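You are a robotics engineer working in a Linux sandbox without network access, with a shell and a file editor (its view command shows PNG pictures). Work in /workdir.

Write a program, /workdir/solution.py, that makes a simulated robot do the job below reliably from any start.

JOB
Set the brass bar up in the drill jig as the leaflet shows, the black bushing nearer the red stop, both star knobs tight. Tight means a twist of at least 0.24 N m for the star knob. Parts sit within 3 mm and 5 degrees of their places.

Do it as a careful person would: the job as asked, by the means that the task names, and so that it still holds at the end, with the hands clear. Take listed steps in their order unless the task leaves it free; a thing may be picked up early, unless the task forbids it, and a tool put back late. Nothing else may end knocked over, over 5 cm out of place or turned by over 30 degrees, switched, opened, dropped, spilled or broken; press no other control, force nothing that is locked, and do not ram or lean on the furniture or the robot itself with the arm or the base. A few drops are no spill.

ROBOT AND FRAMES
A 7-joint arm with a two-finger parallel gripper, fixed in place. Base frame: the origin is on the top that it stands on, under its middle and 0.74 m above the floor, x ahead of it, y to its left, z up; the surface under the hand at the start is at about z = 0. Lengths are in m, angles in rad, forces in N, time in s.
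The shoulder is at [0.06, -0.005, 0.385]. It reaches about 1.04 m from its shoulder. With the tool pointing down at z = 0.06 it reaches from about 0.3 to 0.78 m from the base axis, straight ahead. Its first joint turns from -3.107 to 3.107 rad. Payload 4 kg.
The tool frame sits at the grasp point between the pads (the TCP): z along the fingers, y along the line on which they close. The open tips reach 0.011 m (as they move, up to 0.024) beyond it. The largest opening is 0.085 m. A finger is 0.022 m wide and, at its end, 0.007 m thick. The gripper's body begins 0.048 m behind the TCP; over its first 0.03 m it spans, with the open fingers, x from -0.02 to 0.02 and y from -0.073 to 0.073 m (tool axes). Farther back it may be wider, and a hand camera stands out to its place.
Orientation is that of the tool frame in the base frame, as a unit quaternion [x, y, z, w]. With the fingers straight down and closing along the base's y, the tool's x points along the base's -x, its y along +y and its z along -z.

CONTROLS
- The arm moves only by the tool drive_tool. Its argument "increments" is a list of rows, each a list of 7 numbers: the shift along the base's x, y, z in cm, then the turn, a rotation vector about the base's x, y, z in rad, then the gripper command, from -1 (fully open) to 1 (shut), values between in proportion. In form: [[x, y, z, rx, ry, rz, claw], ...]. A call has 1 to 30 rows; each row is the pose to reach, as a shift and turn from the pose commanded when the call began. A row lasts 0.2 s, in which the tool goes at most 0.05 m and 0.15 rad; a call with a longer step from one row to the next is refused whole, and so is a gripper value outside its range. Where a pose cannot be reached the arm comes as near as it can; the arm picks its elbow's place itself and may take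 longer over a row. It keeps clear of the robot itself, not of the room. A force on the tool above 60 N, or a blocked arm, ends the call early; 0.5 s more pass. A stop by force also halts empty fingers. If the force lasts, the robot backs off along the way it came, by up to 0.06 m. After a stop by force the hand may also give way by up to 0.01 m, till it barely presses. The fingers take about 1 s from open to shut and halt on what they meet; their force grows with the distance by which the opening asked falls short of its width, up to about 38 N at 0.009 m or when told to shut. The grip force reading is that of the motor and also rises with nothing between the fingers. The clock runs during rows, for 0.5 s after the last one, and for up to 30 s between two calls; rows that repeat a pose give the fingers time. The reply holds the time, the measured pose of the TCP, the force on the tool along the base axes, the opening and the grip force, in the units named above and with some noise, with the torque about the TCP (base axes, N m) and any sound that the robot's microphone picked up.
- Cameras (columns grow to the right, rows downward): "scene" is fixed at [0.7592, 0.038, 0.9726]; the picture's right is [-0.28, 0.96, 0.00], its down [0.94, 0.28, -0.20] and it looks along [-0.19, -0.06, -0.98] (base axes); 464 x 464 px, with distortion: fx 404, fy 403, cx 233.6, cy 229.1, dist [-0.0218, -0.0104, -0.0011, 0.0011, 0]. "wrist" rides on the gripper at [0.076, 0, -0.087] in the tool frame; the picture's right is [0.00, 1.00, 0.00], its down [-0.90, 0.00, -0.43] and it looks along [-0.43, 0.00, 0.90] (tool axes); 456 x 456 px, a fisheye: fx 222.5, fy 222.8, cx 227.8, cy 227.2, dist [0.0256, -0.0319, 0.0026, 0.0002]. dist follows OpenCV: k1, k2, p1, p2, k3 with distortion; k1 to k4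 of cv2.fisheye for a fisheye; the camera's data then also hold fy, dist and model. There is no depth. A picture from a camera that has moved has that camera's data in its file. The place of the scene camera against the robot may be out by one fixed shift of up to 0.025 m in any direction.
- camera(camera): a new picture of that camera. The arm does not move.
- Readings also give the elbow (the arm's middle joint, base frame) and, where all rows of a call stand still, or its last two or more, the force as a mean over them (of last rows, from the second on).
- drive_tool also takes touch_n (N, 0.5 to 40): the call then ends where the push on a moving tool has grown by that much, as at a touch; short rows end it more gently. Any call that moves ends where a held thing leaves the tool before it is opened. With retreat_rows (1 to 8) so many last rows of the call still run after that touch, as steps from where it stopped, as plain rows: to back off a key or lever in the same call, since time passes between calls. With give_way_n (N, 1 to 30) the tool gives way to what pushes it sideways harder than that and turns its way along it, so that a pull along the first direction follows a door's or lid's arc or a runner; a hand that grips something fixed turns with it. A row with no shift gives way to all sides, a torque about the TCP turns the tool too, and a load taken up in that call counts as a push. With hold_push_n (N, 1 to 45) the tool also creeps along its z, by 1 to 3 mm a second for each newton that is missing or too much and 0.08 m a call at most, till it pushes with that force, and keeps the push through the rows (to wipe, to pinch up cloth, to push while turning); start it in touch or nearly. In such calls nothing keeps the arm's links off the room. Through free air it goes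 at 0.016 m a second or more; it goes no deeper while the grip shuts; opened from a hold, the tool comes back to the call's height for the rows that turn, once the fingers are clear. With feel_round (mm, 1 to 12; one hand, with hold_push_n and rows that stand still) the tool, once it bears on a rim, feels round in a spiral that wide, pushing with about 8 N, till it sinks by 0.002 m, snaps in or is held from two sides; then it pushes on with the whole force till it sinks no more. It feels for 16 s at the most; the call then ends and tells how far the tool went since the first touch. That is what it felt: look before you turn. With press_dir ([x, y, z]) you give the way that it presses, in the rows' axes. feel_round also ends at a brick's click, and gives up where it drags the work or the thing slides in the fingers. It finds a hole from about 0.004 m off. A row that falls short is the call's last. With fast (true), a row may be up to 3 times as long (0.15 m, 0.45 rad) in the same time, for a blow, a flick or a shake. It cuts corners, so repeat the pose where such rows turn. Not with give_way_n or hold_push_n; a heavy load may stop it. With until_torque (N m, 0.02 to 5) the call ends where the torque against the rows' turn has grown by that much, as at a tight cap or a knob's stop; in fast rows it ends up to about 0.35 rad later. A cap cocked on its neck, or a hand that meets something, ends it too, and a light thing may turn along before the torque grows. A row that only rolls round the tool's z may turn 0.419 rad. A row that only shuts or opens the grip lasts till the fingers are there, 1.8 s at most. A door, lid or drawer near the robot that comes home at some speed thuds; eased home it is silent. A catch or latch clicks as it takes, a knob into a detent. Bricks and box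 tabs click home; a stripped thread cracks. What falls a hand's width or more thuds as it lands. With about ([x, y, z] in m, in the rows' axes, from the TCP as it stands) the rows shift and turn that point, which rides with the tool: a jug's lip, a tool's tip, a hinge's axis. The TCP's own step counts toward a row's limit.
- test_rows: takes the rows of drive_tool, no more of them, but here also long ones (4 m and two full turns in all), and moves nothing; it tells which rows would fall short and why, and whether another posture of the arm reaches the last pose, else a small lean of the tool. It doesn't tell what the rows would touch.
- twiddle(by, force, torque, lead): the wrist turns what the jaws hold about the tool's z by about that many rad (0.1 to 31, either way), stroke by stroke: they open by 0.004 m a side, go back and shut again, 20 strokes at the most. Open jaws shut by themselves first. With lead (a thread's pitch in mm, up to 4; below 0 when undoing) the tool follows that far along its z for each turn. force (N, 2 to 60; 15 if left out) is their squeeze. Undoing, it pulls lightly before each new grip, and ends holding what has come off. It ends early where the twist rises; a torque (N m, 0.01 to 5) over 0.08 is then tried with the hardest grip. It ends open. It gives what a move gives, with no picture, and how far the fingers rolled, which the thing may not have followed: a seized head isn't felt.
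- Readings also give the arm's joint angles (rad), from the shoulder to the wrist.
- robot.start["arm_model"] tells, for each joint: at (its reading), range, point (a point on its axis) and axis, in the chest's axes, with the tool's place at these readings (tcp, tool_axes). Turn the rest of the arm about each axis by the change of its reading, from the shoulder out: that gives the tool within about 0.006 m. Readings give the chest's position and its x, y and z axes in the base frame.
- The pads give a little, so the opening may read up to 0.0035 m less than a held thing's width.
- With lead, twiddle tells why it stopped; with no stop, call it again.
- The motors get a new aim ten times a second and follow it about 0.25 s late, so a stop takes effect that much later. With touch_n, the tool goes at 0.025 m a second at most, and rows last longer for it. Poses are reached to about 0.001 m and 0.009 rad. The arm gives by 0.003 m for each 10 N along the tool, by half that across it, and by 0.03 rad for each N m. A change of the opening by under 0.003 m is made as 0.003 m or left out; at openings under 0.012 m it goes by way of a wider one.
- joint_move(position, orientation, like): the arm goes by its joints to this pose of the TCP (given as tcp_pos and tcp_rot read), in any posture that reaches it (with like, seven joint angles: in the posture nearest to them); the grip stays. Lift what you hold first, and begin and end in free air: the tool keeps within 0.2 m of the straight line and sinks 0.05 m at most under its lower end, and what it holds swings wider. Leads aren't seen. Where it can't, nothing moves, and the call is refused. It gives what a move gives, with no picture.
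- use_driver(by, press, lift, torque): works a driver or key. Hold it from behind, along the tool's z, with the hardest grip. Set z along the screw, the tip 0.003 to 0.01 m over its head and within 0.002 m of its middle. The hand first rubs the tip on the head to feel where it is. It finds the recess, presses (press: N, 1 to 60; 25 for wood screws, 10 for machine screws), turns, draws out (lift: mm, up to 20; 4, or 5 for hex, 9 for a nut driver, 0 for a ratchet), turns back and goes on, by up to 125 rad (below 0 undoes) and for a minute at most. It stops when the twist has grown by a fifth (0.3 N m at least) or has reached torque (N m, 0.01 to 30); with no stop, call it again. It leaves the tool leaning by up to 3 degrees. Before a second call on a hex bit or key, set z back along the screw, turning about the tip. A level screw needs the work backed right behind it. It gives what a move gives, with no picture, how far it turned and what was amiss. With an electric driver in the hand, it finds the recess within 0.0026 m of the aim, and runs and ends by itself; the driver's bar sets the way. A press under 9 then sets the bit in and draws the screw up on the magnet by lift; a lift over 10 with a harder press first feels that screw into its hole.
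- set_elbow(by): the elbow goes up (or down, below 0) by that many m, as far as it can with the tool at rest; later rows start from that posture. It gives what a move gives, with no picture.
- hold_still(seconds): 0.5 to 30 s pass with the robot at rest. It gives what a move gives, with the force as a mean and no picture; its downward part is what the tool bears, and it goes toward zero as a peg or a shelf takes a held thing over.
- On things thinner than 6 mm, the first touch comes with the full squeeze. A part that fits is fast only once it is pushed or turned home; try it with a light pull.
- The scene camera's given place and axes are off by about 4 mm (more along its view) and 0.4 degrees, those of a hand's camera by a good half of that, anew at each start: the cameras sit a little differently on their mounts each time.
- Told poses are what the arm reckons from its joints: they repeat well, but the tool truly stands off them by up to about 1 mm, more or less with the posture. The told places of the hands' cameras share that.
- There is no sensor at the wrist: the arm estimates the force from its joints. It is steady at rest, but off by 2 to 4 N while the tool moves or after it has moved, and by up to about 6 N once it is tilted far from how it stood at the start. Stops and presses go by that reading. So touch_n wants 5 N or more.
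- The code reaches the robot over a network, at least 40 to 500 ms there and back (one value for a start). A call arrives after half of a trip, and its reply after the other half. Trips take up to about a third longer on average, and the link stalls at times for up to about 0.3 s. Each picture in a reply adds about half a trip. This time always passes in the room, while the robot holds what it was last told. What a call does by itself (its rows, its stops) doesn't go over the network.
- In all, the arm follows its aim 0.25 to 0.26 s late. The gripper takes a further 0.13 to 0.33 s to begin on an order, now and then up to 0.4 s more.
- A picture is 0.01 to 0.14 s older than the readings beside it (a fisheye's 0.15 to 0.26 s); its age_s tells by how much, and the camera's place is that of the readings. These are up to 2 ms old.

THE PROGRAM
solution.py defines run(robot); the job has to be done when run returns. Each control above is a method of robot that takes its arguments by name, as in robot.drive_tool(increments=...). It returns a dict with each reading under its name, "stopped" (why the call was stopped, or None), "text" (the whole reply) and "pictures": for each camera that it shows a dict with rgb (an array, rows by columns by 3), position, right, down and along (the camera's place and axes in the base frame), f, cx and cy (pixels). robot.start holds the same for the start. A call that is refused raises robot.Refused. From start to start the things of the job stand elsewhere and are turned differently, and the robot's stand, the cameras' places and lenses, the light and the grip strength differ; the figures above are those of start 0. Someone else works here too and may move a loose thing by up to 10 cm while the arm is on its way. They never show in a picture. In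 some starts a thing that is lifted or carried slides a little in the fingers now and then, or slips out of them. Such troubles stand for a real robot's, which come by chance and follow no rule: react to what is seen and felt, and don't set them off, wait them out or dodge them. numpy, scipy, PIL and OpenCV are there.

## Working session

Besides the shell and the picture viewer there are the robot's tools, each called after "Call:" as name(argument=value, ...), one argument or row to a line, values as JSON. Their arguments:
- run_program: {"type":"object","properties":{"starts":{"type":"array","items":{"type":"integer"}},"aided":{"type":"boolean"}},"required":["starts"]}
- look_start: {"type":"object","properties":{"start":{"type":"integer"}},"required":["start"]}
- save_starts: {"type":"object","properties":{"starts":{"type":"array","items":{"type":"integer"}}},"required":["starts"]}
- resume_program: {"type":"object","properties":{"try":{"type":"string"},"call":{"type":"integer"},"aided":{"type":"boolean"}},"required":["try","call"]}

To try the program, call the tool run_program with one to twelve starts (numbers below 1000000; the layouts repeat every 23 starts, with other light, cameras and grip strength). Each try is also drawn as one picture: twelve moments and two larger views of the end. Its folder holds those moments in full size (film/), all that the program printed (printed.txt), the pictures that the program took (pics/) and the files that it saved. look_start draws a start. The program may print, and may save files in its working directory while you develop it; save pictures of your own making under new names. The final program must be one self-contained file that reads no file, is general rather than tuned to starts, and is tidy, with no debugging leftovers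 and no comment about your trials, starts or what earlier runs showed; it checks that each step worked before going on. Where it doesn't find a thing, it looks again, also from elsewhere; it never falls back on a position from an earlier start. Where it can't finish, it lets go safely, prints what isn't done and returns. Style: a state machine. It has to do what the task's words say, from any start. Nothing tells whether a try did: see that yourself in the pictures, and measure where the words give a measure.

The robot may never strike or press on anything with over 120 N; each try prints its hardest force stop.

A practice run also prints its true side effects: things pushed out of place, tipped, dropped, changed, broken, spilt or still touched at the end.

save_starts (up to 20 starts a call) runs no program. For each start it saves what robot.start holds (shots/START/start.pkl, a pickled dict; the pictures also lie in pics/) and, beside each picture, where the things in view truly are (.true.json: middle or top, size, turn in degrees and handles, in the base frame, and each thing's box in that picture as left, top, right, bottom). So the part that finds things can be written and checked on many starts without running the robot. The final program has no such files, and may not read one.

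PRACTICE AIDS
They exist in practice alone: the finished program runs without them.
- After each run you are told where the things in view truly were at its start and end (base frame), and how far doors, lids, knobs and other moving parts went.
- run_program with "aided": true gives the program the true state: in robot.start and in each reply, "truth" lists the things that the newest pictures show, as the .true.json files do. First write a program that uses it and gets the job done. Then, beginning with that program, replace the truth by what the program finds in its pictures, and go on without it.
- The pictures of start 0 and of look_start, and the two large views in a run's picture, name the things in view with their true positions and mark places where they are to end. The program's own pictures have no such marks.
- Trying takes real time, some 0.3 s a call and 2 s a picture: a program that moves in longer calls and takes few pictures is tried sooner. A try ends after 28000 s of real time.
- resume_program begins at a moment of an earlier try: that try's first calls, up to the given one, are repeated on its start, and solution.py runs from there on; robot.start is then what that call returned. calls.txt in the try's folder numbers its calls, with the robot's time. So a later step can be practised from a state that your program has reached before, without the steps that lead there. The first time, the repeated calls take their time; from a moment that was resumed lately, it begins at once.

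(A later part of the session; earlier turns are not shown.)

```bash
cd /workdir; ls; cmp solution.py final_035.py && echo same; wc -l src/*; cat src/60_job*
```

```text
c1.py
c2.py
cal.pkl
cal10.npy
chk.py
core0.py
crop.py
dev_aided.py
dev_collect.py
dev_drop.py
dev_law.py
dev_law2.py
dev_law_.py
dev_rev.py
dev_room.py
dev_run.py
dev_twist.py
dv.py
e.py
e1.txt
e2.txt
ed1.py
ed2.py
ex.py
fin.py
final.py
final_028.py
final_033.py
final_035.py
g1.py
g2.py
g3.py
g4.py
g5.py
g6.out
g6.py
g7.py
g8.py
h1.py
h10.py
h2.py
h3.py
h4.pkl
h4.py
h5.py
h6.py
h7.py
h8.py
h9.py
held.pkl
k1.py
kin0.py
lab.py
lg.sh
lib0.py
m1.py
m2.py
m3.py
m4.py
meas.py
mk.sh
mont.py
o.png
p1.py
pics
r0.py
r1.py
r2.pkl
r2.py
r3.py
r4.py
r5.py
r6.py
r7.py
r8.py
rect.py
reg.pkl
runs
shots
sl.py
sl2.py
slides.py
solution.py
src
src_018
src_022
src_024
src_026
src_028
src_033
src_035
st.py
start0
t1.py
t2.py
t3.py
t4.py
t5.py
t6.py
t7.py
t8.py
tq.py
tq2.py
tr.py
tw.py
u1.py
u10.py
u2.py
u3.py
u4.py
u5.py
u6.py
u7.py
u8.py
u9.py
v
v1.py
v2.py
v3.py
v4.py
v5.py
z1.py
same
     6 src/00_head.py
   218 src/10_geometry.py
    89 src/20_things.py
   179 src/25_kinds.py
   237 src/30_vision.py
   229 src/35_finding.py
   268 src/40_arm.py
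   192 src/50_plan.py
   182 src/55_site.py
   669 src/60_job.py
  2269 total


# ---------------------------------------------------------------- the job

HOVER_GAP = 0.008       # between a held part and what it is to go onto, for the last look
TOUCH = 8.0             # N
FINGER_ROOM = 0.04      # beside a part, that an open finger may need
DRAG = 0.024            # a round part rolls half as far as the fingers go on top of it
TIGHT = 0.6             # N m; the reading is rough, so this is well over what the job asks
PROBES = MM * np.vstack([(0, 0, 0), 2 * circle(6)[[0, 3, 1, 4, 2, 5]], (4, 0, 0), (-4, 0, 0)])
SLIDES = MM * np.arange(-10, 25, 2)     # by which a part may have sunk between the fingers
MOUNT_DEPTHS = MM * np.arange(-8, 9, 4)     # by which the camera may be off along its view
THREAD_PITCH = 1.25 * MM
THREAD_LENGTH = 7.5 * MM
MOST_TURN = 60          # rad, well over what the thread takes
SIXTH = np.pi / 3
STROKES = SIXTH * np.array([0.5, 1.5, 2.5])     # a knob that follows these looks different after
KNOB_OPENING = 0.045    # at which the fingers go back round a knob
LEAST_SHARE = 0.15      # of a part's edges, to confirm that it is where it is expected
MOST_SETBACKS = 20      # for one seat
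MOST_STEPS = 800        # from state to state, in the whole job

# Zones (x0, x1, y0, y1) and spots to look at, in the frame of the jig on its board.
LEAFLET_ZONE, TUB_ZONE = (-0.05, 0.35, 0.27, 0.39), (0.58, 0.70, -0.02, 0.14)
PARTS_ZONE = (-0.35, 0.55, -0.3, 0.3)
SURVEY_SPOTS = (-0.17, 0.09), (-0.17, -0.07), (0.14, -0.12), (0.38, -0.12), (0.4, 0.06), (0.14, 0.15)


class Thread:
    """The hand's way round a stud. Angles count clockwise from where the knob was set on."""

    def __init__(self, knob, tool, drop):
        self.stud, self.drop = pose(knob[:3, 3]), max(0, drop)
        self.grasp = inverse(self.stud) @ tool
        self.angle = 0.0                # of the hand
        self.turned = 0.0               # in all strokes
        self.end = self.stroke = 0.0    # the hand's last angle, and the longest stroke up to it

    def tool(self, by, advance):
        """The tool's pose that much further round, with the knob turned on by the advance."""
        sunk = min(self.drop, (self.turned + advance) * THREAD_PITCH / (2 * np.pi))
        return self.stud @ flat_pose(0, 0, -sunk, -self.angle - by) @ self.grasp


class Job:
    """The state machine. Each state is a method that returns the next state, or None at the end."""

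    def __init__(self, robot):
        self.robot, self.site = robot, Site(robot)
        self.arm = self.site.arm
        self.wide_views = []
        self.seat = self.part = self.plan = self.thread = None
        self.seated_tool = None     # the tool's pose when the held part is home
        self.grasped = None         # the held part's pose in the tool frame when it was taken
        self.unseen_at = None       # where a part was last not made out from above it
        self.lost = set()           # the kinds of which a part has gone since it was seen
        self.searches = {}          # for each kind of part, the places left to look for one
        self.setbacks = self.misses = self.drags = 0

    def run(self):
        state, steps = self.find_jig, 0
        while state:
            log("--", state.__name__)
            steps += 1
            if steps == MOST_STEPS:
                state = self.give_up
            try:
                state = state()
            except (Trouble, ValueError, self.robot.Refused) as trouble:
                print(f"{state.__name__}: {trouble}")
                log("TROUBLE", trouble, "" if isinstance(trouble, Trouble) else traceback.format_exc())
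                self.setbacks += 1
                if state == self.give_up:
                    break
                state = self.recover if self.setbacks <= MOST_SETBACKS else self.give_up
        log("steps", steps)
        for seat in self.empty_seats():
            print(f"Not done: the {seat.name} is not in place.")

    def empty_seats(self):
        return [seat for seat in SEATS if all(part.seat is not seat for part in self.site.parts)]

    # ------------------------------------------------------------ getting to know the bench

    def find_jig(self):
        """Looks from where the hand is, then higher up with the wrist rolled, then from elsewhere."""
        arm, site = self.arm, self.site
        here, view = np.array((*arm.pose[:2, 3], 0.36)), site.look()
        tools = [hand_pose(place, -EZ, turn(roll * EZ) @ place)
                 for place in (here, (0.5, 0, 0.36), (0.35, -0.3, 0.36), (0.4, 0.25, 0.36))
                 for roll in (0, 2, -2)]
        while True:
            jig, share = find_jig(view)
            log("jig found", round(share, 2))
            if share > 0.3:
                site.board, site.jig, self.wide_views = jig, jig, [view]
                return self.find_furniture
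            self.rise_to(0.36)
            while tools and not site.travel(tools[0], site.room(), 0.02):
                tools.pop(0)
            if not tools:
                print("The jig is nowhere to be seen.")
                return None
            view = site.look()
            tools.pop(0)

    def rise_to(self, height):
        if self.arm.pose[2, 3] < height - 0.005:
            self.arm.move(shifted(self.arm.aim, (height - self.arm.pose[2, 3]) * EZ))

    def find_furniture(self):
        site = self.site
        self.rise_to(0.33)
        for target in ((0.47, 0.05, 0.01), (0.3, 0.1, 0.01), (0.08, 0.12, 0.01)):
            self.wide_views += site.look_at(apply(site.board, target), 0.42)
        self.place_furniture()
        site.unknown = 0.045
        site.parts = [Part(PIN, site.board @ PIN_SOCKET, certain=True)]
        return self.calibrate_camera

    def place_furniture(self):
        """Fits the leaflet and the tub. Where one is not made out, its whole zone is kept clear of."""
        site = self.site
        site.furniture = NO_SOLIDS
        for shape, zone in ((LEAFLET, LEAFLET_ZONE), (TUB, TUB_ZONE)):
            others = JIG.body.at(site.jig) + STAND + site.furniture
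            place, share = find_standing(shape, site.board, zone, self.wide_views, others)
            log("furniture", fmt(inverse(site.board) @ place), round(share, 2))
            corners = [site.board @ pose((x, y, 0)) for x in zone[:2] for y in zone[2:]]
            for place in [place] if share > LEAST_SHARE else corners:
                site.furniture += shape.body.at(place)
        site.mat = mat_hue(site.board, self.wide_views, JIG.body.at(site.jig) + STAND)

    def calibrate_camera(self):
        site, views = self.site, []
        middle = apply(site.jig, (0, 0, 0.046))
        side = -1 if wrist_roll(self.arm.pose) < 0 else 1
        for distance, roll in ((0.24, 0.7), (0.18, 2.3), (0.15, 1.3), (0.15, -0.7), (0.18, -2.3)):
            views += site.look_at(middle, distance, views[-2:], roll=side * roll)
        correction, jig, share = max((calibrate(JIG, site.jig, views, depth) for depth in MOUNT_DEPTHS),
                                     key=lambda result: result[2])
        log("calibration", fmt(correction), fmt(jig), round(share, 2))
        if len(views) < 3 or share < 0.3:
            raise Trouble("the jig does not look as expected from close by")
        site.parts[0].place = jig @ inverse(site.board) @ site.parts[0].place
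        site.correction, site.board, site.jig = correction, jig, jig
        for view in self.wide_views:
            view.pose = view.told @ correction
        self.place_furniture()
        return self.survey

    def survey(self):
        site, views = self.site, []
        site.open_hand()
        for x, y in SURVEY_SPOTS:
            views += site.look_at(apply(site.board, (x, y, 0.01)), 0.27)
        site.parts = site.seated() + site.loose(PIN)
        site.add_parts(views, site.board, PARTS_ZONE)
        site.remember("bench", views)
        site.unknown = 0
        site.remember("jig", self.watch_jig())
        return self.choose

    # ------------------------------------------------------------ finding the next part

    def choose(self):
        site, empty = self.site, self.empty_seats()
        if not empty:
            return self.finish
        if empty[0] is not self.seat:
            self.seat, self.setbacks = empty[0], 0
            log("==", self.seat.name)
        self.lost = set(filter(site.lacks, self.lost))
        if self.lost:
            doubtful = [part for part in site.loose() if part.kind in self.lost and not part.is_real]
            self.part = doubtful[0] if doubtful else None
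            return self.inspect if self.part else self.compare
        kind = self.seat.kind
        if site.loose(kind):
            self.part = max(site.loose(kind), key=lambda part: (site.is_on_jig(part), part.merit))
            return self.inspect
        alike = [part for part in site.loose() if part.kind in lookalikes(kind) and not part.inspected]
        self.part = min(alike, key=lambda part: part.merit, default=None)
        return self.inspect if self.part else self.search

    def forget(self, part, last_place):
        """Drops a part from what is known. If it really was there, it is sought from there."""
        self.site.parts.remove(part)
        if part.is_real:
            self.lost.add(part.kind)
            self.plan_search(part.kind, last_place)

    def plan_search(self, kind, origin):
        """Lists the places to look for a missing part, from where it was last outward."""
        site = self.site
        places = apply(site.board, lattice(-0.32, 0.48, -0.24, 0.24, 0.16).reshape(-1, 3))
        places = places[(site.furniture + STAND).distance(places + 0.01 * EZ) > 0]
        places = np.vstack([origin * (1, 1, 0), places])
        self.searches[kind] = sorted(places, key=lambda place: np.linalg.norm(place - origin))

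    def compare(self):
        """Looks for a lost part by what has changed on the bench."""
        site, kind = self.site, self.lost.pop()
        self.rise_to(0.13)
        site.open_hand()
        finder = site.finder(site.repeat_views(), sort=ChangeFinder)
        part = finder.find(kind, site.board, PARTS_ZONE, site.parts)
        if part and not site.is_mirage(part):
            site.parts.append(part)
        return self.choose

    def search(self):
        site, kind = self.site, self.seat.kind
        if kind not in self.searches:
            self.plan_search(kind, apply(site.board, (0.15, 0, 0)))
        if not self.searches[kind]:
            print(f"The {kind.name} is nowhere to be seen.")
            return self.give_up
        site.open_hand()
        spot = self.searches[kind].pop(0)
        views = site.look_round(spot + (site.floor().tops(spot[None])[0] + 0.01) * EZ, 0.21)
        if views:
            site.add_parts_near(views, spot, 0.13)
        return self.choose

    def watch_jig(self):
        """Views of the jig from two sides, by which its place is brought up to date."""
        site = self.site
        site.open_hand()
        for distance in (0.15, 0.26):
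            views = site.look_round(apply(site.jig, (0, 0, 0.105)), distance)
            if views and site.refit_jig(views):
                return views
        jig, share = max((find_jig(view, on_board=False) for view in views),
                         key=lambda result: result[1], default=(None, 0))
        if share < 0.28:
            raise Trouble("the jig is not to be seen")
        site.move_jig(jig)
        return views

    def inspect(self):
        site, part = self.site, self.part
        site.open_hand()
        views = site.look_round(part.middle, 0.15 + part.kind.radius / 2, part)
        if not views:
            self.forget(part, part.middle)
            raise Trouble(f"found no place from which to see the {part.kind.name}")
        found = self.recognise(part, views)
        if not found:
            log("gone")
            self.forget(part, part.middle)
            site.add_parts_near(views, part.middle, 0.13)
            return self.choose
        found = replace(found, place=found.kind.squared_up(found.place),
                        inspected=True, certain=part.certain)
        self.part = site.parts[site.parts.index(part)] = found
        self.update_neighbours(views)
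        if found.kind is not self.seat.kind or self.lost:
            return self.choose
        if np.linalg.norm(found.middle - part.middle) > 0.015:
            raise Trouble(f"the {part.kind.name} is not where it seemed to be")
        if found.kind is not KNOB and self.is_home(found.place):
            return self.check_seat
        return self.plan_grasp

    def recognise(self, part, views):
        """What close views show where the part was last seen, or None."""
        finder, kind = self.site.finder(views, part), part.kind
        if kind is not PIN:
            kinds = [kind] if part.certain else [other for other in lookalikes(kind) if other is not PIN]
            found = finder.identify(kinds, part.middle, part)
        elif part.place[2, 2] ** 2 > 0.98:      # it mirrors what is round it, and may be in a socket
            found = finder.refine(PIN, PIN.levelled(part.place), views, FLAT)
        else:
            found = finder.settle(finder.refine(PIN, part.place, views), views)
        log("inspect", found.kind.name, fmt(inverse(self.site.board) @ found.place), round(found.share, 2), round(found.merit, 2), off(found))
        if found.merit > Finder.LEAST_MERIT or part.certain and found.share > LEAST_SHARE:
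            return found
        return None

    def update_neighbours(self, views):
        site = self.site
        for other in site.loose():
            if other is not self.part and np.linalg.norm(other.middle - self.part.middle) < 0.13:
                finder = site.finder(views, other)
                found = finder.settle(finder.refine(other.kind, other.place, views), views)
                if found.merit > max(Finder.LEAST_MERIT, 0.7 * other.merit) and other.kind is not PIN:
< truncated lines 423-523 >
...difference(arm.pose, tool) * 1000, arm.force, str(arm.stopped)[:30])
                if arm.stopped:
                    arm.move(shifted(arm.aim, -1.5 * MM * EZ))
                arm.move(shifted(arm.aim, way), stride=0.003, touch_n=20)
                log("dragged", difference(arm.pose, tool) * 1000, arm.force, str(arm.stopped)[:30])
                arm.move(shifted(arm.aim, 0.04 * EZ), stride=0.004)
                part.place = shifted(part.place, way / 2)
                return self.inspect
        return self.survey

    def pick(self):
        arm, site, part, taking = self.arm, self.site, self.part, self.plan.taking
        arm.set_opening(taking.opening)
        if not site.travel(taking.hover, site.room(), 0, taking.joints):
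            site.barred.append(taking.hover)
            raise Trouble(f"found no way to the {part.kind.name}")
        grasp = inverse(part.place) @ taking.tool
        self.confirm_place(part)
        arm.move(part.place @ grasp, touch_n=TOUCH)
        log("at grasp", difference(arm.pose, part.place @ grasp) * 1000, str(arm.stopped)[:30], arm.force)
        if np.linalg.norm((arm.pose - part.place @ grasp)[:3, 3]) > 0.003:
            arm.move(taking.hover)
            raise Trouble(f"the fingers met something on the way to the {part.kind.name}")
        self.grasped = inverse(arm.pose) @ part.place
        arm.set_opening(0)
        log("closed", arm.opening, arm.reply["grip_force"], arm.force)
        if abs(arm.opening - self.plan.grip.width) > 0.0035:
            if arm.opening < 0.003:
                self.forget(part, part.middle)
                site.mirages.append(part)
            arm.set_opening(taking.opening)
            arm.move(taking.hover)
            raise Trouble(f"the fingers did not close on the {part.kind.name}")
        site.load, site.held, part.certain = part, self.grasped, part.kind is PIN
        if part.kind is KNOB and self.is_home(part.place, THREAD_LENGTH):
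            self.seated_tool = shifted(arm.aim, (self.plan.goal.place - part.place)[2, 3] * EZ)
            return self.start_thread
        return self.lift

    def confirm_place(self, part):
        """A last look from above. Where that shows too little, a second inspection has to do."""
        place, share = fit(part.kind.shape, part.place, [self.site.look()], self.site.screens(part),
                           firmness([0.003, 0.003, 0.0001, 0.001, 0.001, 0.02]))
        log("hover", difference(place, part.place) * 1000, round(share, 2))
        if share > LEAST_SHARE and part.kind.offset(place, part.place)[0] < 0.004:
            part.place = part.kind.nearest_twin(place, part.place)
        elif self.unseen_at is None or np.linalg.norm(self.unseen_at - part.middle) > 0.003:
            self.unseen_at = part.middle
            raise Trouble(f"the {part.kind.name} is not seen where it was")

    def lift(self):
        arm, taking = self.arm, self.plan.taking
        arm.move(shifted(arm.aim, 0.02 * EZ), stride=0.005, touch_n=25)
        log("lift", arm.opening, arm.force, arm.stopped)
        self.site.check_move()
        arm.move(shifted(arm.aim, 0.6 * (taking.hover - taking.tool)[:3, 3]))
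        self.site.check_move()
        return self.carry

    def is_holding(self):
        return self.arm.claw > 0.9 and self.arm.opening > self.plan.grip.width - 0.005

    def look_at_load(self):
        """A new view, by which the held part's pose is brought up to date; it may have slid."""
        site, kind, view = self.site, self.part.kind, self.site.look()
        if not self.is_holding():
            raise Trouble(f"the {kind.name} has slipped out")
        tool = self.arm.pose
        start, down = tool @ self.grasped, unit(tool[:3, 1] * tool[2, 1] - EZ)
        prior = firmness([0.0003, 0.001, 0.0002, 0.004, 0.003, 0.004], tool[:3, :3])
        place, share = fit(kind.shape, start, [view], prior=prior)
        slides = search(kind.shape, [shifted(start, by * down) for by in SLIDES],
                        np.outer((-0.5 * MM, 0.5 * MM), down), [view])
        slid, slid_share = best_fit(kind.shape, slides[:3], [view], prior=prior)
        if slid_share > max(2 * share, LEAST_SHARE):
            log("slid", difference(slid, start) * 1000, round(share, 2), round(slid_share, 2))
            place = slid
            self.grasped = inverse(tool) @ slid
        site.held = inverse(tool) @ kind.nearest_twin(place, start)
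        log("held", difference(site.held, self.grasped) * 1000, round(share, 2), self.arm.opening, off(Part(kind, place)))
        return view

    def carry(self):
        site, leaving = self.site, self.plan.leaving
        room = site.room()
        if not any(site.travel(shifted(leaving.hover, rise * EZ), room, 0, leaving.joints)
                   for rise in (0.022, 0.01, 0)):
            self.misses += 1
            raise Trouble(f"found no way to carry the {self.part.kind.name}")
        return self.align if self.plan.goal.seat else self.set_down

    def set_down(self):
        arm, site, plan = self.arm, self.site, self.plan
        self.look_at_load()
        tool = self.part.kind.nearest_twin(plan.goal.place, arm.pose @ site.held) @ inverse(site.held)
        arm.move(shifted(tool, 0.015 * EZ), touch_n=TOUCH)
        if not arm.stopped:
            arm.move(shifted(tool, -0.003 * EZ), stride=0.0015, touch_n=TOUCH)
        log("set down", difference(arm.pose, tool) * 1000, arm.force, str(arm.stopped)[:30])
        if not self.is_holding() or arm.pose[2, 3] - tool[2, 3] > 0.025:
            raise Trouble(f"the {self.part.kind.name} did not get down to the bench")
        self.let_go()
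        self.setbacks += 1
        return self.inspect if self.setbacks <= MOST_SETBACKS else self.give_up

    def let_go(self):
        arm, site = self.arm, self.site
        if site.load:
            site.load.place = arm.pose @ site.held
        arm.set_opening(self.plan.leaving.opening if site.load else KNOB_OPENING)
        site.load = self.thread = None
        arm.move(shifted(arm.aim, 0.045 * EZ), stride=0.008)

    # ------------------------------------------------------------ putting in

    def align(self):
        """Brings the part over its seat, with both in the same picture."""
        arm, site, seat = self.arm, self.site, self.seat
        for _ in range(5):
            if not site.refit_jig([self.look_at_load()]):
                self.watch_jig()
                self.setbacks += 1
                return self.plan_leaving
            home = seat.kind.nearest_twin(site.jig @ seat.place, arm.pose @ site.held)
            self.seated_tool = home @ inverse(site.held)
            hover = shifted(self.seated_tool, (seat.depth + HOVER_GAP) * EZ)
            step = difference(hover, arm.pose)
            log("step", step * 1000)
            if np.linalg.norm(step[:3]) < 2 * MM and np.linalg.norm(step[3:]) < 0.02:
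                return self.insert
            arm.move(hover, touch_n=TOUCH)
            if arm.stopped:
                break
        self.misses += 1
        raise Trouble(f"the {seat.kind.name} does not come to rest over its seat")

    def insert(self):
        """Lowers the part till it bears. If that is on a rim, tries again a little to the side."""
        arm, seat = self.arm, self.seat
        slack = 1.8 * MM + (THREAD_LENGTH + MM) * (seat.kind is KNOB)
        level = hand_pose((0, 0, 0), -EZ, np.cross(arm.pose[:3, 1], -EZ))
        for aside in apply(level, PROBES):
            tool = shifted(self.seated_tool, aside)
            arm.move(shifted(tool, (seat.depth + 0.006) * EZ), touch_n=TOUCH)
            for force in (TOUCH, 2 * TOUCH):
                arm.move(shifted(tool, -0.003 * force / TOUCH * EZ), stride=0.0015, touch_n=force)
                log("down", (aside * 1000).round(1), difference(arm.pose, tool) * 1000, arm.force, str(arm.stopped)[:20], arm.opening)
                if not self.is_holding():
                    raise Trouble(f"the {seat.kind.name} has slipped out")
                short = arm.pose[2, 3] - tool[2, 3]
                if short < slack:
                    self.seated_tool = tool
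                    return self.start_thread if seat.kind is KNOB else self.release
                if short > min(seat.depth - 2.5 * MM, 8.5 * MM):
                    break
            else:       # it has entered its seat, but has slid in the fingers or sticks
                self.let_go()
                self.setbacks += 1
                return self.inspect
            arm.move(shifted(arm.aim, 0.009 * EZ))
        self.misses += 1
        raise Trouble(f"the {seat.kind.name} does not go into its seat")

    def release(self):
        self.let_go()
        return self.check_seat

    def check_seat(self):
        """Makes sure from two sides that the part sits in its seat, and does not just lie on it."""
        site, part, views = self.site, self.part, self.watch_jig()
        finder, home = site.finder(views, part), site.jig @ self.seat.place
        start = pose(home[:3, 3], part.place[:3, :3]) if part.kind is KNOB else home
        seated = finder.refine(part.kind, start, views, SEATED)
        cocked = finder.cocked_near(part.kind, start, views)
        log("seated", round(seated.share, 2), round(cocked.share, 2), off(seated))
        if seated.share < max(LEAST_SHARE, 0.7 * cocked.share) or not self.is_home(seated.place):
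            part.place = cocked.place
            raise Trouble(f"the {part.kind.name} is not seen in its seat")
        part.place, part.seat = seated.place if part.kind is KNOB else home, self.seat
        site.remember("jig", views)
        print(f"The {self.seat.name} is in place.")
        return self.choose

    # ------------------------------------------------------------ screwing a knob down

    def start_thread(self):
        """Finds how far the hand can go round the stud, and makes a first stroke without letting go."""
        arm, site = self.arm, self.site
        self.part.place, site.load = arm.aim @ site.held, None
        self.thread = thread = Thread(self.part.place, arm.aim, arm.pose[2, 3] - self.seated_tool[2, 3])
        room = Room(arm.kinematics, site.obstacles(self.part), KNOB_OPENING)
        behind = room.free_turn(lambda angle: thread.tool(-angle, np.inf), arm.joints)
        thread.end = room.free_turn(lambda angle: thread.tool(angle, np.inf), arm.joints)
        thread.stroke = max((angle for angle in STROKES if angle <= behind + thread.end), default=0)
        log("window", round(behind, 1), round(thread.end, 1), round(thread.drop * 1000, 1))
        if not thread.stroke:
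            raise Trouble("there is no room to turn the star knob")
        self.turn_knob(thread.end, 0.14)
        return self.run_down

    def run_down(self):
        if self.thread.turned > MOST_TURN:
            raise Trouble("the star knob does not come tight")
        held_back = self.stroke(self.thread.stroke, self.plan.grip.width - 0.004, 0.14)
        return self.draw_tight if held_back else self.run_down

    def draw_tight(self):
        """It is tight when, twice running, it withstands the full grip or the set twist."""
        tight = all(self.stroke(STROKES[0], 0, 0.03) for _ in range(2))
        return self.release if tight else self.run_down

    def stroke(self, angle, opening, stride):
        """Takes a new grip and turns; True if the knob held back."""
        arm, thread = self.arm, self.thread
        back = thread.angle + angle - thread.end
        if back > 0:
            thread.angle -= arm.sweep(lambda by: thread.tool(-by, 0), back, 0.14)
            self.site.check_move()
        arm.set_opening(opening)
        if abs(arm.opening - self.plan.grip.width) > 0.0035:
            raise Trouble("the star knob is not between the fingers")
        return self.turn_knob(angle, stride)

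    def turn_knob(self, angle, stride):
        """Turns, lets go and looks; True if the twist rose or the knob stayed behind the fingers."""
        arm, site, thread, knob = self.arm, self.site, self.thread, self.part
        before = thread.tool(0, 0)
        done = arm.sweep(lambda by: thread.tool(by, by), angle, stride, until_torque=TIGHT)
        twist_rose = arm.stopped is not None
        thread.angle, thread.turned = thread.angle + done, thread.turned + done
        arm.set_opening(KNOB_OPENING)
        followed = thread.tool(0, 0) @ inverse(before) @ knob.place
        view, screens = site.look(), site.screens(knob)
        prior = firmness([0.001, 0.001, 0.0001, 0.002, 0.002, 0.2])
        starts = search(KNOB.shape, followed @ spins(72)[:12], grid(0.002, 0.001), [view], screens)
        knob.place, _ = best_fit(KNOB.shape, starts[:4], [view], screens, prior)
        lag = KNOB.offset(knob.place, followed)[1]
        log("stroke", round(done, 2), round(thread.turned, 1), "lag", round(np.degrees(lag)), twist_rose, "yaw", round(np.degrees(np.arctan2(knob.place[1, 0], knob.place[0, 0])) % 60), [t["yaw"] % 60 for t in TRUTH[0] if t["name"] == "star knob" and np.linalg.norm(t["centre"] - knob.middle) < 0.01], off(knob))
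        return twist_rose or lag > SIXTH / 4

    # ------------------------------------------------------------ setbacks and endings

    def recover(self):
        arm, site = self.arm, self.site
        if site.mat is None or site.unknown:
            site.jig, site.furniture, site.unknown = None, NO_SOLIDS, 0.28
            return self.find_jig
        if self.thread:
            self.let_go()
        if site.load and not self.is_holding():
            part, site.load = site.load, None
            last_place = apply(arm.pose @ site.held, part.kind.middle)
            if np.linalg.norm((last_place - part.middle)[:2]) > 0.02:
                part.certain = True
                self.forget(part, last_place)
        if site.room().gap(arm.pose) < 0.02 or arm.stopped:
            arm.move(shifted(arm.aim, 0.03 * EZ), stride=0.008, touch_n=25)
        return self.plan_leaving if site.load else self.choose

    def give_up(self):
        """Lowers what is in the hand till it bears, lets go, and draws the hand away."""
        arm, site = self.arm, self.site
        if site.load:
            arm.move(shifted(arm.aim, -(arm.pose @ site.held)[2, 3] * EZ - 0.02 * EZ), touch_n=TOUCH)
        if site.load or self.thread:
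            self.let_go()
        arm.move(shifted(arm.aim, 0.06 * EZ), touch_n=25)

    def finish(self):
        """Draws the hand away and takes a last look at every part."""
        site = self.site
        views = self.watch_jig()
        for part in site.seated():
            self.seat = part.seat
            place, _ = fit(part.kind.shape, part.place, views, site.screens(part), SEATED)
            if not self.is_home(place):
                print(f"The {part.seat.name} seems to have shifted.")
        self.arm.move(shifted(self.arm.aim, 0.05 * EZ))


def run(robot):
    Job(robot).run()
```

```bash
cd /workdir; cat src/50_plan*; cat src/55_site*
```

```text
# ---------------------------------------------------------------- planning views and grasps

APPROACH = 0.045        # length of the straight move down to a part
LEAST_GAP = 1 * MM
STEEPEST = 1.15         # rad that the hand may lean
PAD_HALF_WIDTH, PAD_LENGTH = 11, 24


def tool_tilt(tool):
    return np.arccos(np.clip(-tool[..., 2, 2], -1, 1))


def wrist_roll(tool):
    """The angle from the direction away from the arm's base to the camera's side of the hand."""
    x, y = (tool[..., :2, 3] - 0.3 * tool[..., :2, 2]).T
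    closing_x, closing_y = tool[..., :2, 1].T
    return np.arctan2(closing_x * x + closing_y * y, closing_x * y - closing_y * x)


def vantages(target, distance, earlier, roll, firmly):
    """Tool poses that show the target from another side than the earlier eyes, the best first.
    They keep near the given roll of the wrist, the more so the larger `firmly` is."""
    leans = [np.zeros(3)] + [tilt * axis for tilt in (0.3, 0.6) for axis in circle(6)]
    sights = unit(np.array([(0, 0.1, 1), (0.45, -0.1, 1), (-0.45, -0.1, 1), (0, -0.45, 1)]))
    options = []
    for side in circle(12):
        for lean in leans:
            tool = pose(target, turn(lean) @ hand_pose(target, -EZ, side)[:3, :3])
            camera = tool @ CAMERA_MOUNT
            effort = firmly * abs(wrist_roll(tool) - roll) + 0.4 * tool_tilt(tool)
            for back in -sights @ camera[:3, :3].T:
                cost = effort + 3 * (angle_between(back, EZ) - min(0.5, 0.1 / distance)) ** 2
                cost += sum(3 * max(0, 0.75 - angle_between(back, eye - target)) for eye in earlier)
                options += [(cost + 2 * (far - 1), tool, target + far * distance * back - camera[:3, 3])
                            for far in (1, 1.25, 1.55, 2)]
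    options.sort(key=lambda option: option[0])
    return (shifted(tool, by) for _, tool, by in options)


@dataclass(eq=False)
class Grip:
    """A way to hold a part: the tool's pose in the part's frame."""
    tool: np.ndarray
    width: float
    cost: float = 0.0


def grips(kind):
    """The ways to pinch a kind of part, leaving out those that its symmetries give."""
    found = []
    for hold in kind.holds:
        frame = flat_pose(*np.array(hold.middle) * MM, hold.yaw)
        across, along = (np.linspace(-half, half, 9) for half in hold.half_size)
        patch = np.stack(np.meshgrid(across, [0], along), axis=-1).reshape(-1, 3)
        reaches = [reach for reach in (9, 6.5, 4.5, 3.5, 2, 0.5, -1, -3) if reach <= hold.deepest]
        for pitch, aside, reach in product(range(-180, 180, 5), (0, -5, 5), reaches):
            rotation = turn(np.radians(pitch) * EY) @ np.diag([-1.0, 1.0, -1.0])
            x, _, z = (patch @ rotation).T
            share = np.mean((np.abs(x - aside) < PAD_HALF_WIDTH + 0.1)
                            & (z < reach) & (z > reach - PAD_LENGTH))
            past = reach + min(np.ptp(z) / 2, 6)        # by which the pads pass the touched line
            if share >= 0.4 and past >= 2:
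                tcp = np.array([aside * MM, 0, reach * MM - fingertip(hold.width * MM)])
                cost = (hold.cost + 2 * (1 - share) ** 2 + 0.06 * abs(aside) + 0.6 * max(0, 3.5 - past)
                        + 0.02 * (hold.deepest - reach) + 0.02 * (pitch % 10))
                found.append(Grip(frame @ pose(rotation @ tcp, rotation), hold.width * MM, cost))
    return found


@dataclass
class Landing:
    """The hand at a part that is taken or left, with the way there."""
    tool: np.ndarray
    opening: float
    hover: np.ndarray
    cost: float
    joints: np.ndarray = None       # at the hover


@dataclass
class Goal:
    """Where a part may be left, how far straight down it goes there, and the hand's most tilt."""
    place: np.ndarray
    rise: float = 0.025
    steepest: float = STEEPEST
    seat: Seat = None


@dataclass
class Plan:
    grip: Grip
    taking: Landing
    leaving: Landing
    goal: Goal
    cost: float


class GraspPlanner:
    """Chooses one grip that works both where a part lies and where it is to go."""

    def __init__(self, kinematics, solids, barred):
        self.kinematics, self.solids, self.barred = kinematics, solids, barred
        self.rooms = {}

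    def room(self, opening):
        if opening not in self.rooms:
            self.rooms[opening] = Room(self.kinematics, self.solids, opening)
        return self.rooms[opening]

    def landing(self, tool, width, rise, ways):
        """A landing at this tool pose if the hand has room there and on one of the ways."""
        if self.room(width).gap(tool) < LEAST_GAP:
            return None
        found, pinched = [], apply(tool, [(0, 0, fingertip(width) - 0.006)])
        for spare, penalty in ((0.018, 0), (0.010, 0.15), (0.006, 0.4)):
            room = self.room(width + spare)
            if room.gap(tool) < LEAST_GAP:
                continue
            for way in ways:
                gaps = [room.gap(shifted(tool, way * up)) for up in np.linspace(0.005, rise, 4)]
                hover = shifted(tool, way * rise)
                if min(gaps) >= LEAST_GAP and self.kinematics.in_reach(hover):
                    squeeze = 0.06 * max(0, 5 - min(gaps) / MM) ** 2 + 0.03 * max(0, 20 - gaps[-1] / MM)
                    blind = self.solids.hide(pinched, apply(hover, CAMERA_MOUNT[:3, 3]))[0]
                    found.append(Landing(tool, width + spare, hover, penalty + squeeze + 0.5 * blind))
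                    if squeeze == 0:
                        return min(found, key=lambda landing: landing.cost)
        return min(found, key=lambda landing: landing.cost, default=None)

    def is_reachable(self, landing):
        """Whether the arm can take up a landing. Notes the joint angles at its hover."""
        if any(np.linalg.norm(difference(landing.hover, hover) * (1, 1, 1, 0.1, 0.1, 0.1)) < 0.03
               for hover in self.barred):
            return False
        room = self.room(landing.opening)
        landing.joints = room.posture(landing.hover, LEAST_GAP)
        return (landing.joints is not None
                and room.posture(landing.tool, LEAST_GAP, landing.joints) is not None)

    def options(self, place, symmetries, grip, roll, steepest):
        """The tool poses of one grip on a part at that place, and a first guess at their cost."""
        tools = place @ symmetries @ grip.tool
        tools = tools[(tool_tilt(tools) < steepest) & (np.abs(tools[:, 2, 1]) < 0.52)
                      & self.kinematics.in_reach(tools)]
        costs = 0.8 * tool_tilt(tools) ** 2 + 3 * tools[:, 2, 1] ** 2
        costs += 0.05 * np.abs(wrist_roll(tools) - roll)
        return tools[costs.argsort()], np.sort(costs)

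    def best_landing(self, options, width, rise, ways):
        """The cheapest of these tool poses that the arm can reach, with its whole cost."""
        best = None
        for tool, cost in zip(*options):
            if best and cost >= best.cost - 0.05:
                break
            landing = self.landing(tool, width, rise, ways(tool))
            if landing and (not best or cost + landing.cost < best.cost) and self.is_reachable(landing):
                landing.cost += cost
                best = landing
        return best

    def leaving(self, kind, grip, goal, roll):
        """The best landing that leaves a held part at the goal."""
        options = self.options(goal.place, kind.symmetries, grip, roll, goal.steepest)
        return self.best_landing(options, grip.width, goal.rise, lambda tool: [EZ])

    def plan(self, part, goals, grips, roll, limit):
        """The cheapest plan under the limit that brings the part to one of the goals, or None."""
        kind, ranked = part.kind, []
        for grip in grips:
            takes = self.options(part.place, kind.symmetries, grip, roll, STEEPEST)
            for goal in goals if len(takes[1]) else []:
                leaves = self.options(goal.place, kind.symmetries, grip, 0, goal.steepest)
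                if len(leaves[1]):
                    ranked.append((grip.cost + takes[1][0] + leaves[1][0], grip, takes, goal))
        best, takings = None, {}
        for least, grip, takes, goal in sorted(ranked, key=lambda entry: entry[0]):
            if least >= limit:
                break
            if grip not in takings:
                takings[grip] = self.best_landing(takes, grip.width, APPROACH,
                                                  lambda tool: [-tool[:3, 2], EZ])
            taking = takings[grip]
            leaving = taking and self.leaving(kind, grip, goal, 0)
            cost = grip.cost + taking.cost + leaving.cost if leaving else np.inf
            if cost < limit:
                best, limit = Plan(grip, taking, leaving, goal, cost), cost - 0.2
        return best


GRIPS = {kind: grips(kind) for kind in {seat.kind for seat in SEATS}}


# ---------------------------------------------------------------- the workplace

class Site:
    """What is known of the bench, and the arm's ways of moving and looking there."""

    def __init__(self, robot):
        self.robot, self.arm = robot, Arm(robot)
        self.correction = np.eye(4)         # from the camera's told place to its true one
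        self.camera_shift = (apply(self.arm.pose, CAMERA_MOUNT[:3, 3])
                             - robot.start["pictures"]["wrist"]["position"])
        self.board = self.jig = self.mat = None
        self.furniture = NO_SOLIDS
        self.unknown = 0.28                 # the height up to which things not yet seen may stand
        self.parts = []
        self.memories = {}                  # views of the bench and of the jig, with the parts in them
        self.mirages = []                   # what looked like a part, where the fingers found none
        self.barred = []                    # tool poses over a part to which no way was found
        self.load = None                    # the part in the hand
        self.held = None                    # its pose in the tool frame

    def loose(self, kind=None):
        return [part for part in self.parts if not part.seat and kind in (None, part.kind)]

    def seated(self):
        return [part for part in self.parts if part.seat]

    def lacks(self, kind):
        return (sum(part.kind is kind and part.is_real for part in self.parts)
                < sum(seat.kind is kind for seat in SEATS))

    def is_on_jig(self, part):
        return JIG.body.at(self.jig).tops(apply(part.place, part.kind.skin)).any()

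    def bodies(self, parts, without=None):
        return sum((part.body for part in parts if part not in (without, self.load)), NO_SOLIDS)

    def floor(self, without=None):
        """The board, the jig and what is seated in it."""
        return (KIT_BOARD.body.at(self.board) + JIG.body.at(self.jig)
                + self.bodies(self.seated(), without))

    def screens(self, without=None):
        """All that may stand between the camera and a part."""
        return (self.floor(without) + self.bodies(self.loose(), without)
                + (self.furniture + STAND).grown(6 * MM))

    def things(self, without):
        """All that rises above the board."""
        return JIG.body.at(self.jig) + self.furniture + STAND + self.bodies(self.parts, without)

    def obstacles(self, without=None):
        solids = BENCH.grown(self.unknown)
        if self.jig is None:
            return solids
        uncertain = self.furniture + self.bodies(self.loose(), without)
        return solids + self.floor(without) + uncertain.grown(2 * MM)

    def room(self):
        load = apply(self.held, self.load.kind.skin) if self.load else None
        return Room(self.arm.kinematics, self.obstacles(), self.arm.opening, load)

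    def planner(self, without=None):
        return GraspPlanner(self.arm.kinematics, self.obstacles(without), self.barred)

    def finder(self, views, without=None, sort=Finder):
        return sort(views, self.mat, self.floor(without), self.screens(without))

    def check_move(self):
        if self.arm.stopped:
            raise Trouble(f"a move was stopped: {self.arm.stopped}")

    def travel(self, tool, room, margin, near=None):
        """Goes to a tool pose through free air; False if there is no room there or no way."""
        joints = room.posture(tool, margin, near)
        way = joints is not None and room.route(self.arm.joints, joints)
        for posture in way or []:
            try:
                self.arm.swing(posture, tool if posture is joints else None)
            except self.robot.Refused:
                return False
            self.check_move()
        return bool(way)

    def open_hand(self):
        """Opens the fingers fully, higher up if there is no room for that here."""
        arm = self.arm
        if arm.claw > -1:
            if Room(arm.kinematics, self.obstacles(), FULL_OPENING).gap(arm.pose) < 0.005:
                arm.move(shifted(arm.aim, 0.05 * EZ), touch_n=25)
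            arm.set_opening(FULL_OPENING)

    def look(self):
        self.arm.rest()
        picture = self.robot.camera(camera="wrist")["pictures"]["wrist"]
        picture = {**picture, "position": picture["position"] + self.camera_shift}
        return View(picture, self.correction, self.arm)

    def look_at(self, target, distance, earlier=(), without=None, roll=None):
        """A list with one view of the target from a new side, or none if there is no such place."""
        room, screens = self.room(), self.screens(without)
        around = target + 0.012 * np.vstack([circle(4), EZ])
        around = around[screens.distance(around) > MM]
        wish = (wrist_roll(self.arm.pose), 0.15) if roll is None else (roll, 1.0)
        for tool in vantages(target, distance, [view.eye for view in earlier], *wish):
            if (self.arm.kinematics.in_reach(tool)
                    and screens.hide(around, apply(tool, CAMERA_MOUNT[:3, 3])).sum() <= 1
                    and self.travel(tool, room, 0.022)):
                return [self.look()]
        return []

    def look_round(self, target, distance, without=None):
        """Views of the target from two sides."""
        views = self.look_at(target, distance, (), without)
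        return views and views + self.look_at(target, distance, views, without)

    def remember(self, name, views):
        self.memories[name] = views, [Part(part.kind, part.place.copy()) for part in self.parts]

    def repeat_views(self):
        """Takes the remembered views again."""
        repeated = []
        for views, parts in self.memories.values():
            gone, come = (
                self.bodies([part for part in these if not part.is_among(those, 0.004)]).grown(4 * MM)
                for these, those in ((parts, self.parts), (self.parts, parts)))
            for earlier in views:
                if self.travel(earlier.tool, self.room(), 0.005, earlier.joints):
                    repeated.append(RepeatedView(self.look(), earlier, gone, come))
        return repeated

    def add_parts(self, views, frame, zone):
        """Adds the loose parts in a zone that are not known yet; doubtful ones only if some lack."""
        kinds = [kind for kind in GRIPS if kind is not PIN or not any(p.kind is PIN for p in self.parts)]
        found = self.finder(views).find_all(kinds, frame, zone)
        log("found", [(p.kind.name[:5], round(p.share, 2), round(p.merit, 2), off(p)) for p in found])
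        for part in sorted(found, key=lambda part: -part.merit):
            wanted = part.is_real or any(map(self.lacks, lookalikes(part.kind)))
            if wanted and not self.is_mirage(part):
                self.parts.append(part)

    def is_mirage(self, part):
        """Whether a find may be the board's label, or is where the fingers have found nothing."""
        if part.kind is PIN and not part.certain and LABEL.at(self.board).gap(part.middle[None]) < 0.004:
            return True
        mirages = [mirage for mirage in self.mirages if mirage.kind is part.kind]
        return part.merit < 0.35 and part.is_among(mirages, 0.015)

    def add_parts_near(self, views, spot, reach):
        self.add_parts(views, pose(spot * (1, 1, 0)), (-reach, reach, -reach, reach))

    def refit_jig(self, views):
        """Follows the jig if it has shifted; False if the views do not show it near its place."""
        screens = self.bodies(self.parts)
        if self.load:
            screens += self.load.kind.shape.body.at(self.arm.pose @ self.held)
        jig, share = fit(JIG, self.jig, views, screens, FLAT, WIDE_FIT)
        log("jig", difference(jig, self.jig) * 1000, round(share, 2))
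        if share > 0.25:
            self.move_jig(jig)
        return share > 0.25

    def move_jig(self, jig):
        for part in self.seated():
            part.place = jig @ inverse(self.jig) @ part.place
        self.jig = jig

    def free_spots(self, part):
        """Level places with room round them where the part can be set down, the handiest first."""
        points = apply(self.board, lattice(-0.2, 0.44, -0.2, 0.2, 0.02).reshape(-1, 3))
        floor = self.floor()
        tops = np.array([floor.tops(points + by) for by in circle(8) * (part.kind.radius + 0.008)])
        points[:, 2] = tops[0]
        room = self.things(part).distance(points + 0.015 * EZ) - part.kind.radius
        costs = (3 * np.abs(np.linalg.norm(points, axis=1) - 0.52) + 10 * np.maximum(0, 0.1 - room)
                 + 0.5 * np.linalg.norm(points - part.middle, axis=1))
        costs[(np.ptp(tops, axis=0) > MM) | (room < 0.025)] = np.inf
        while np.isfinite(costs).any():
            spot = points[costs.argmin()]
            costs[np.linalg.norm(points - spot, axis=1) < 0.08] = np.inf
            yield spot
```

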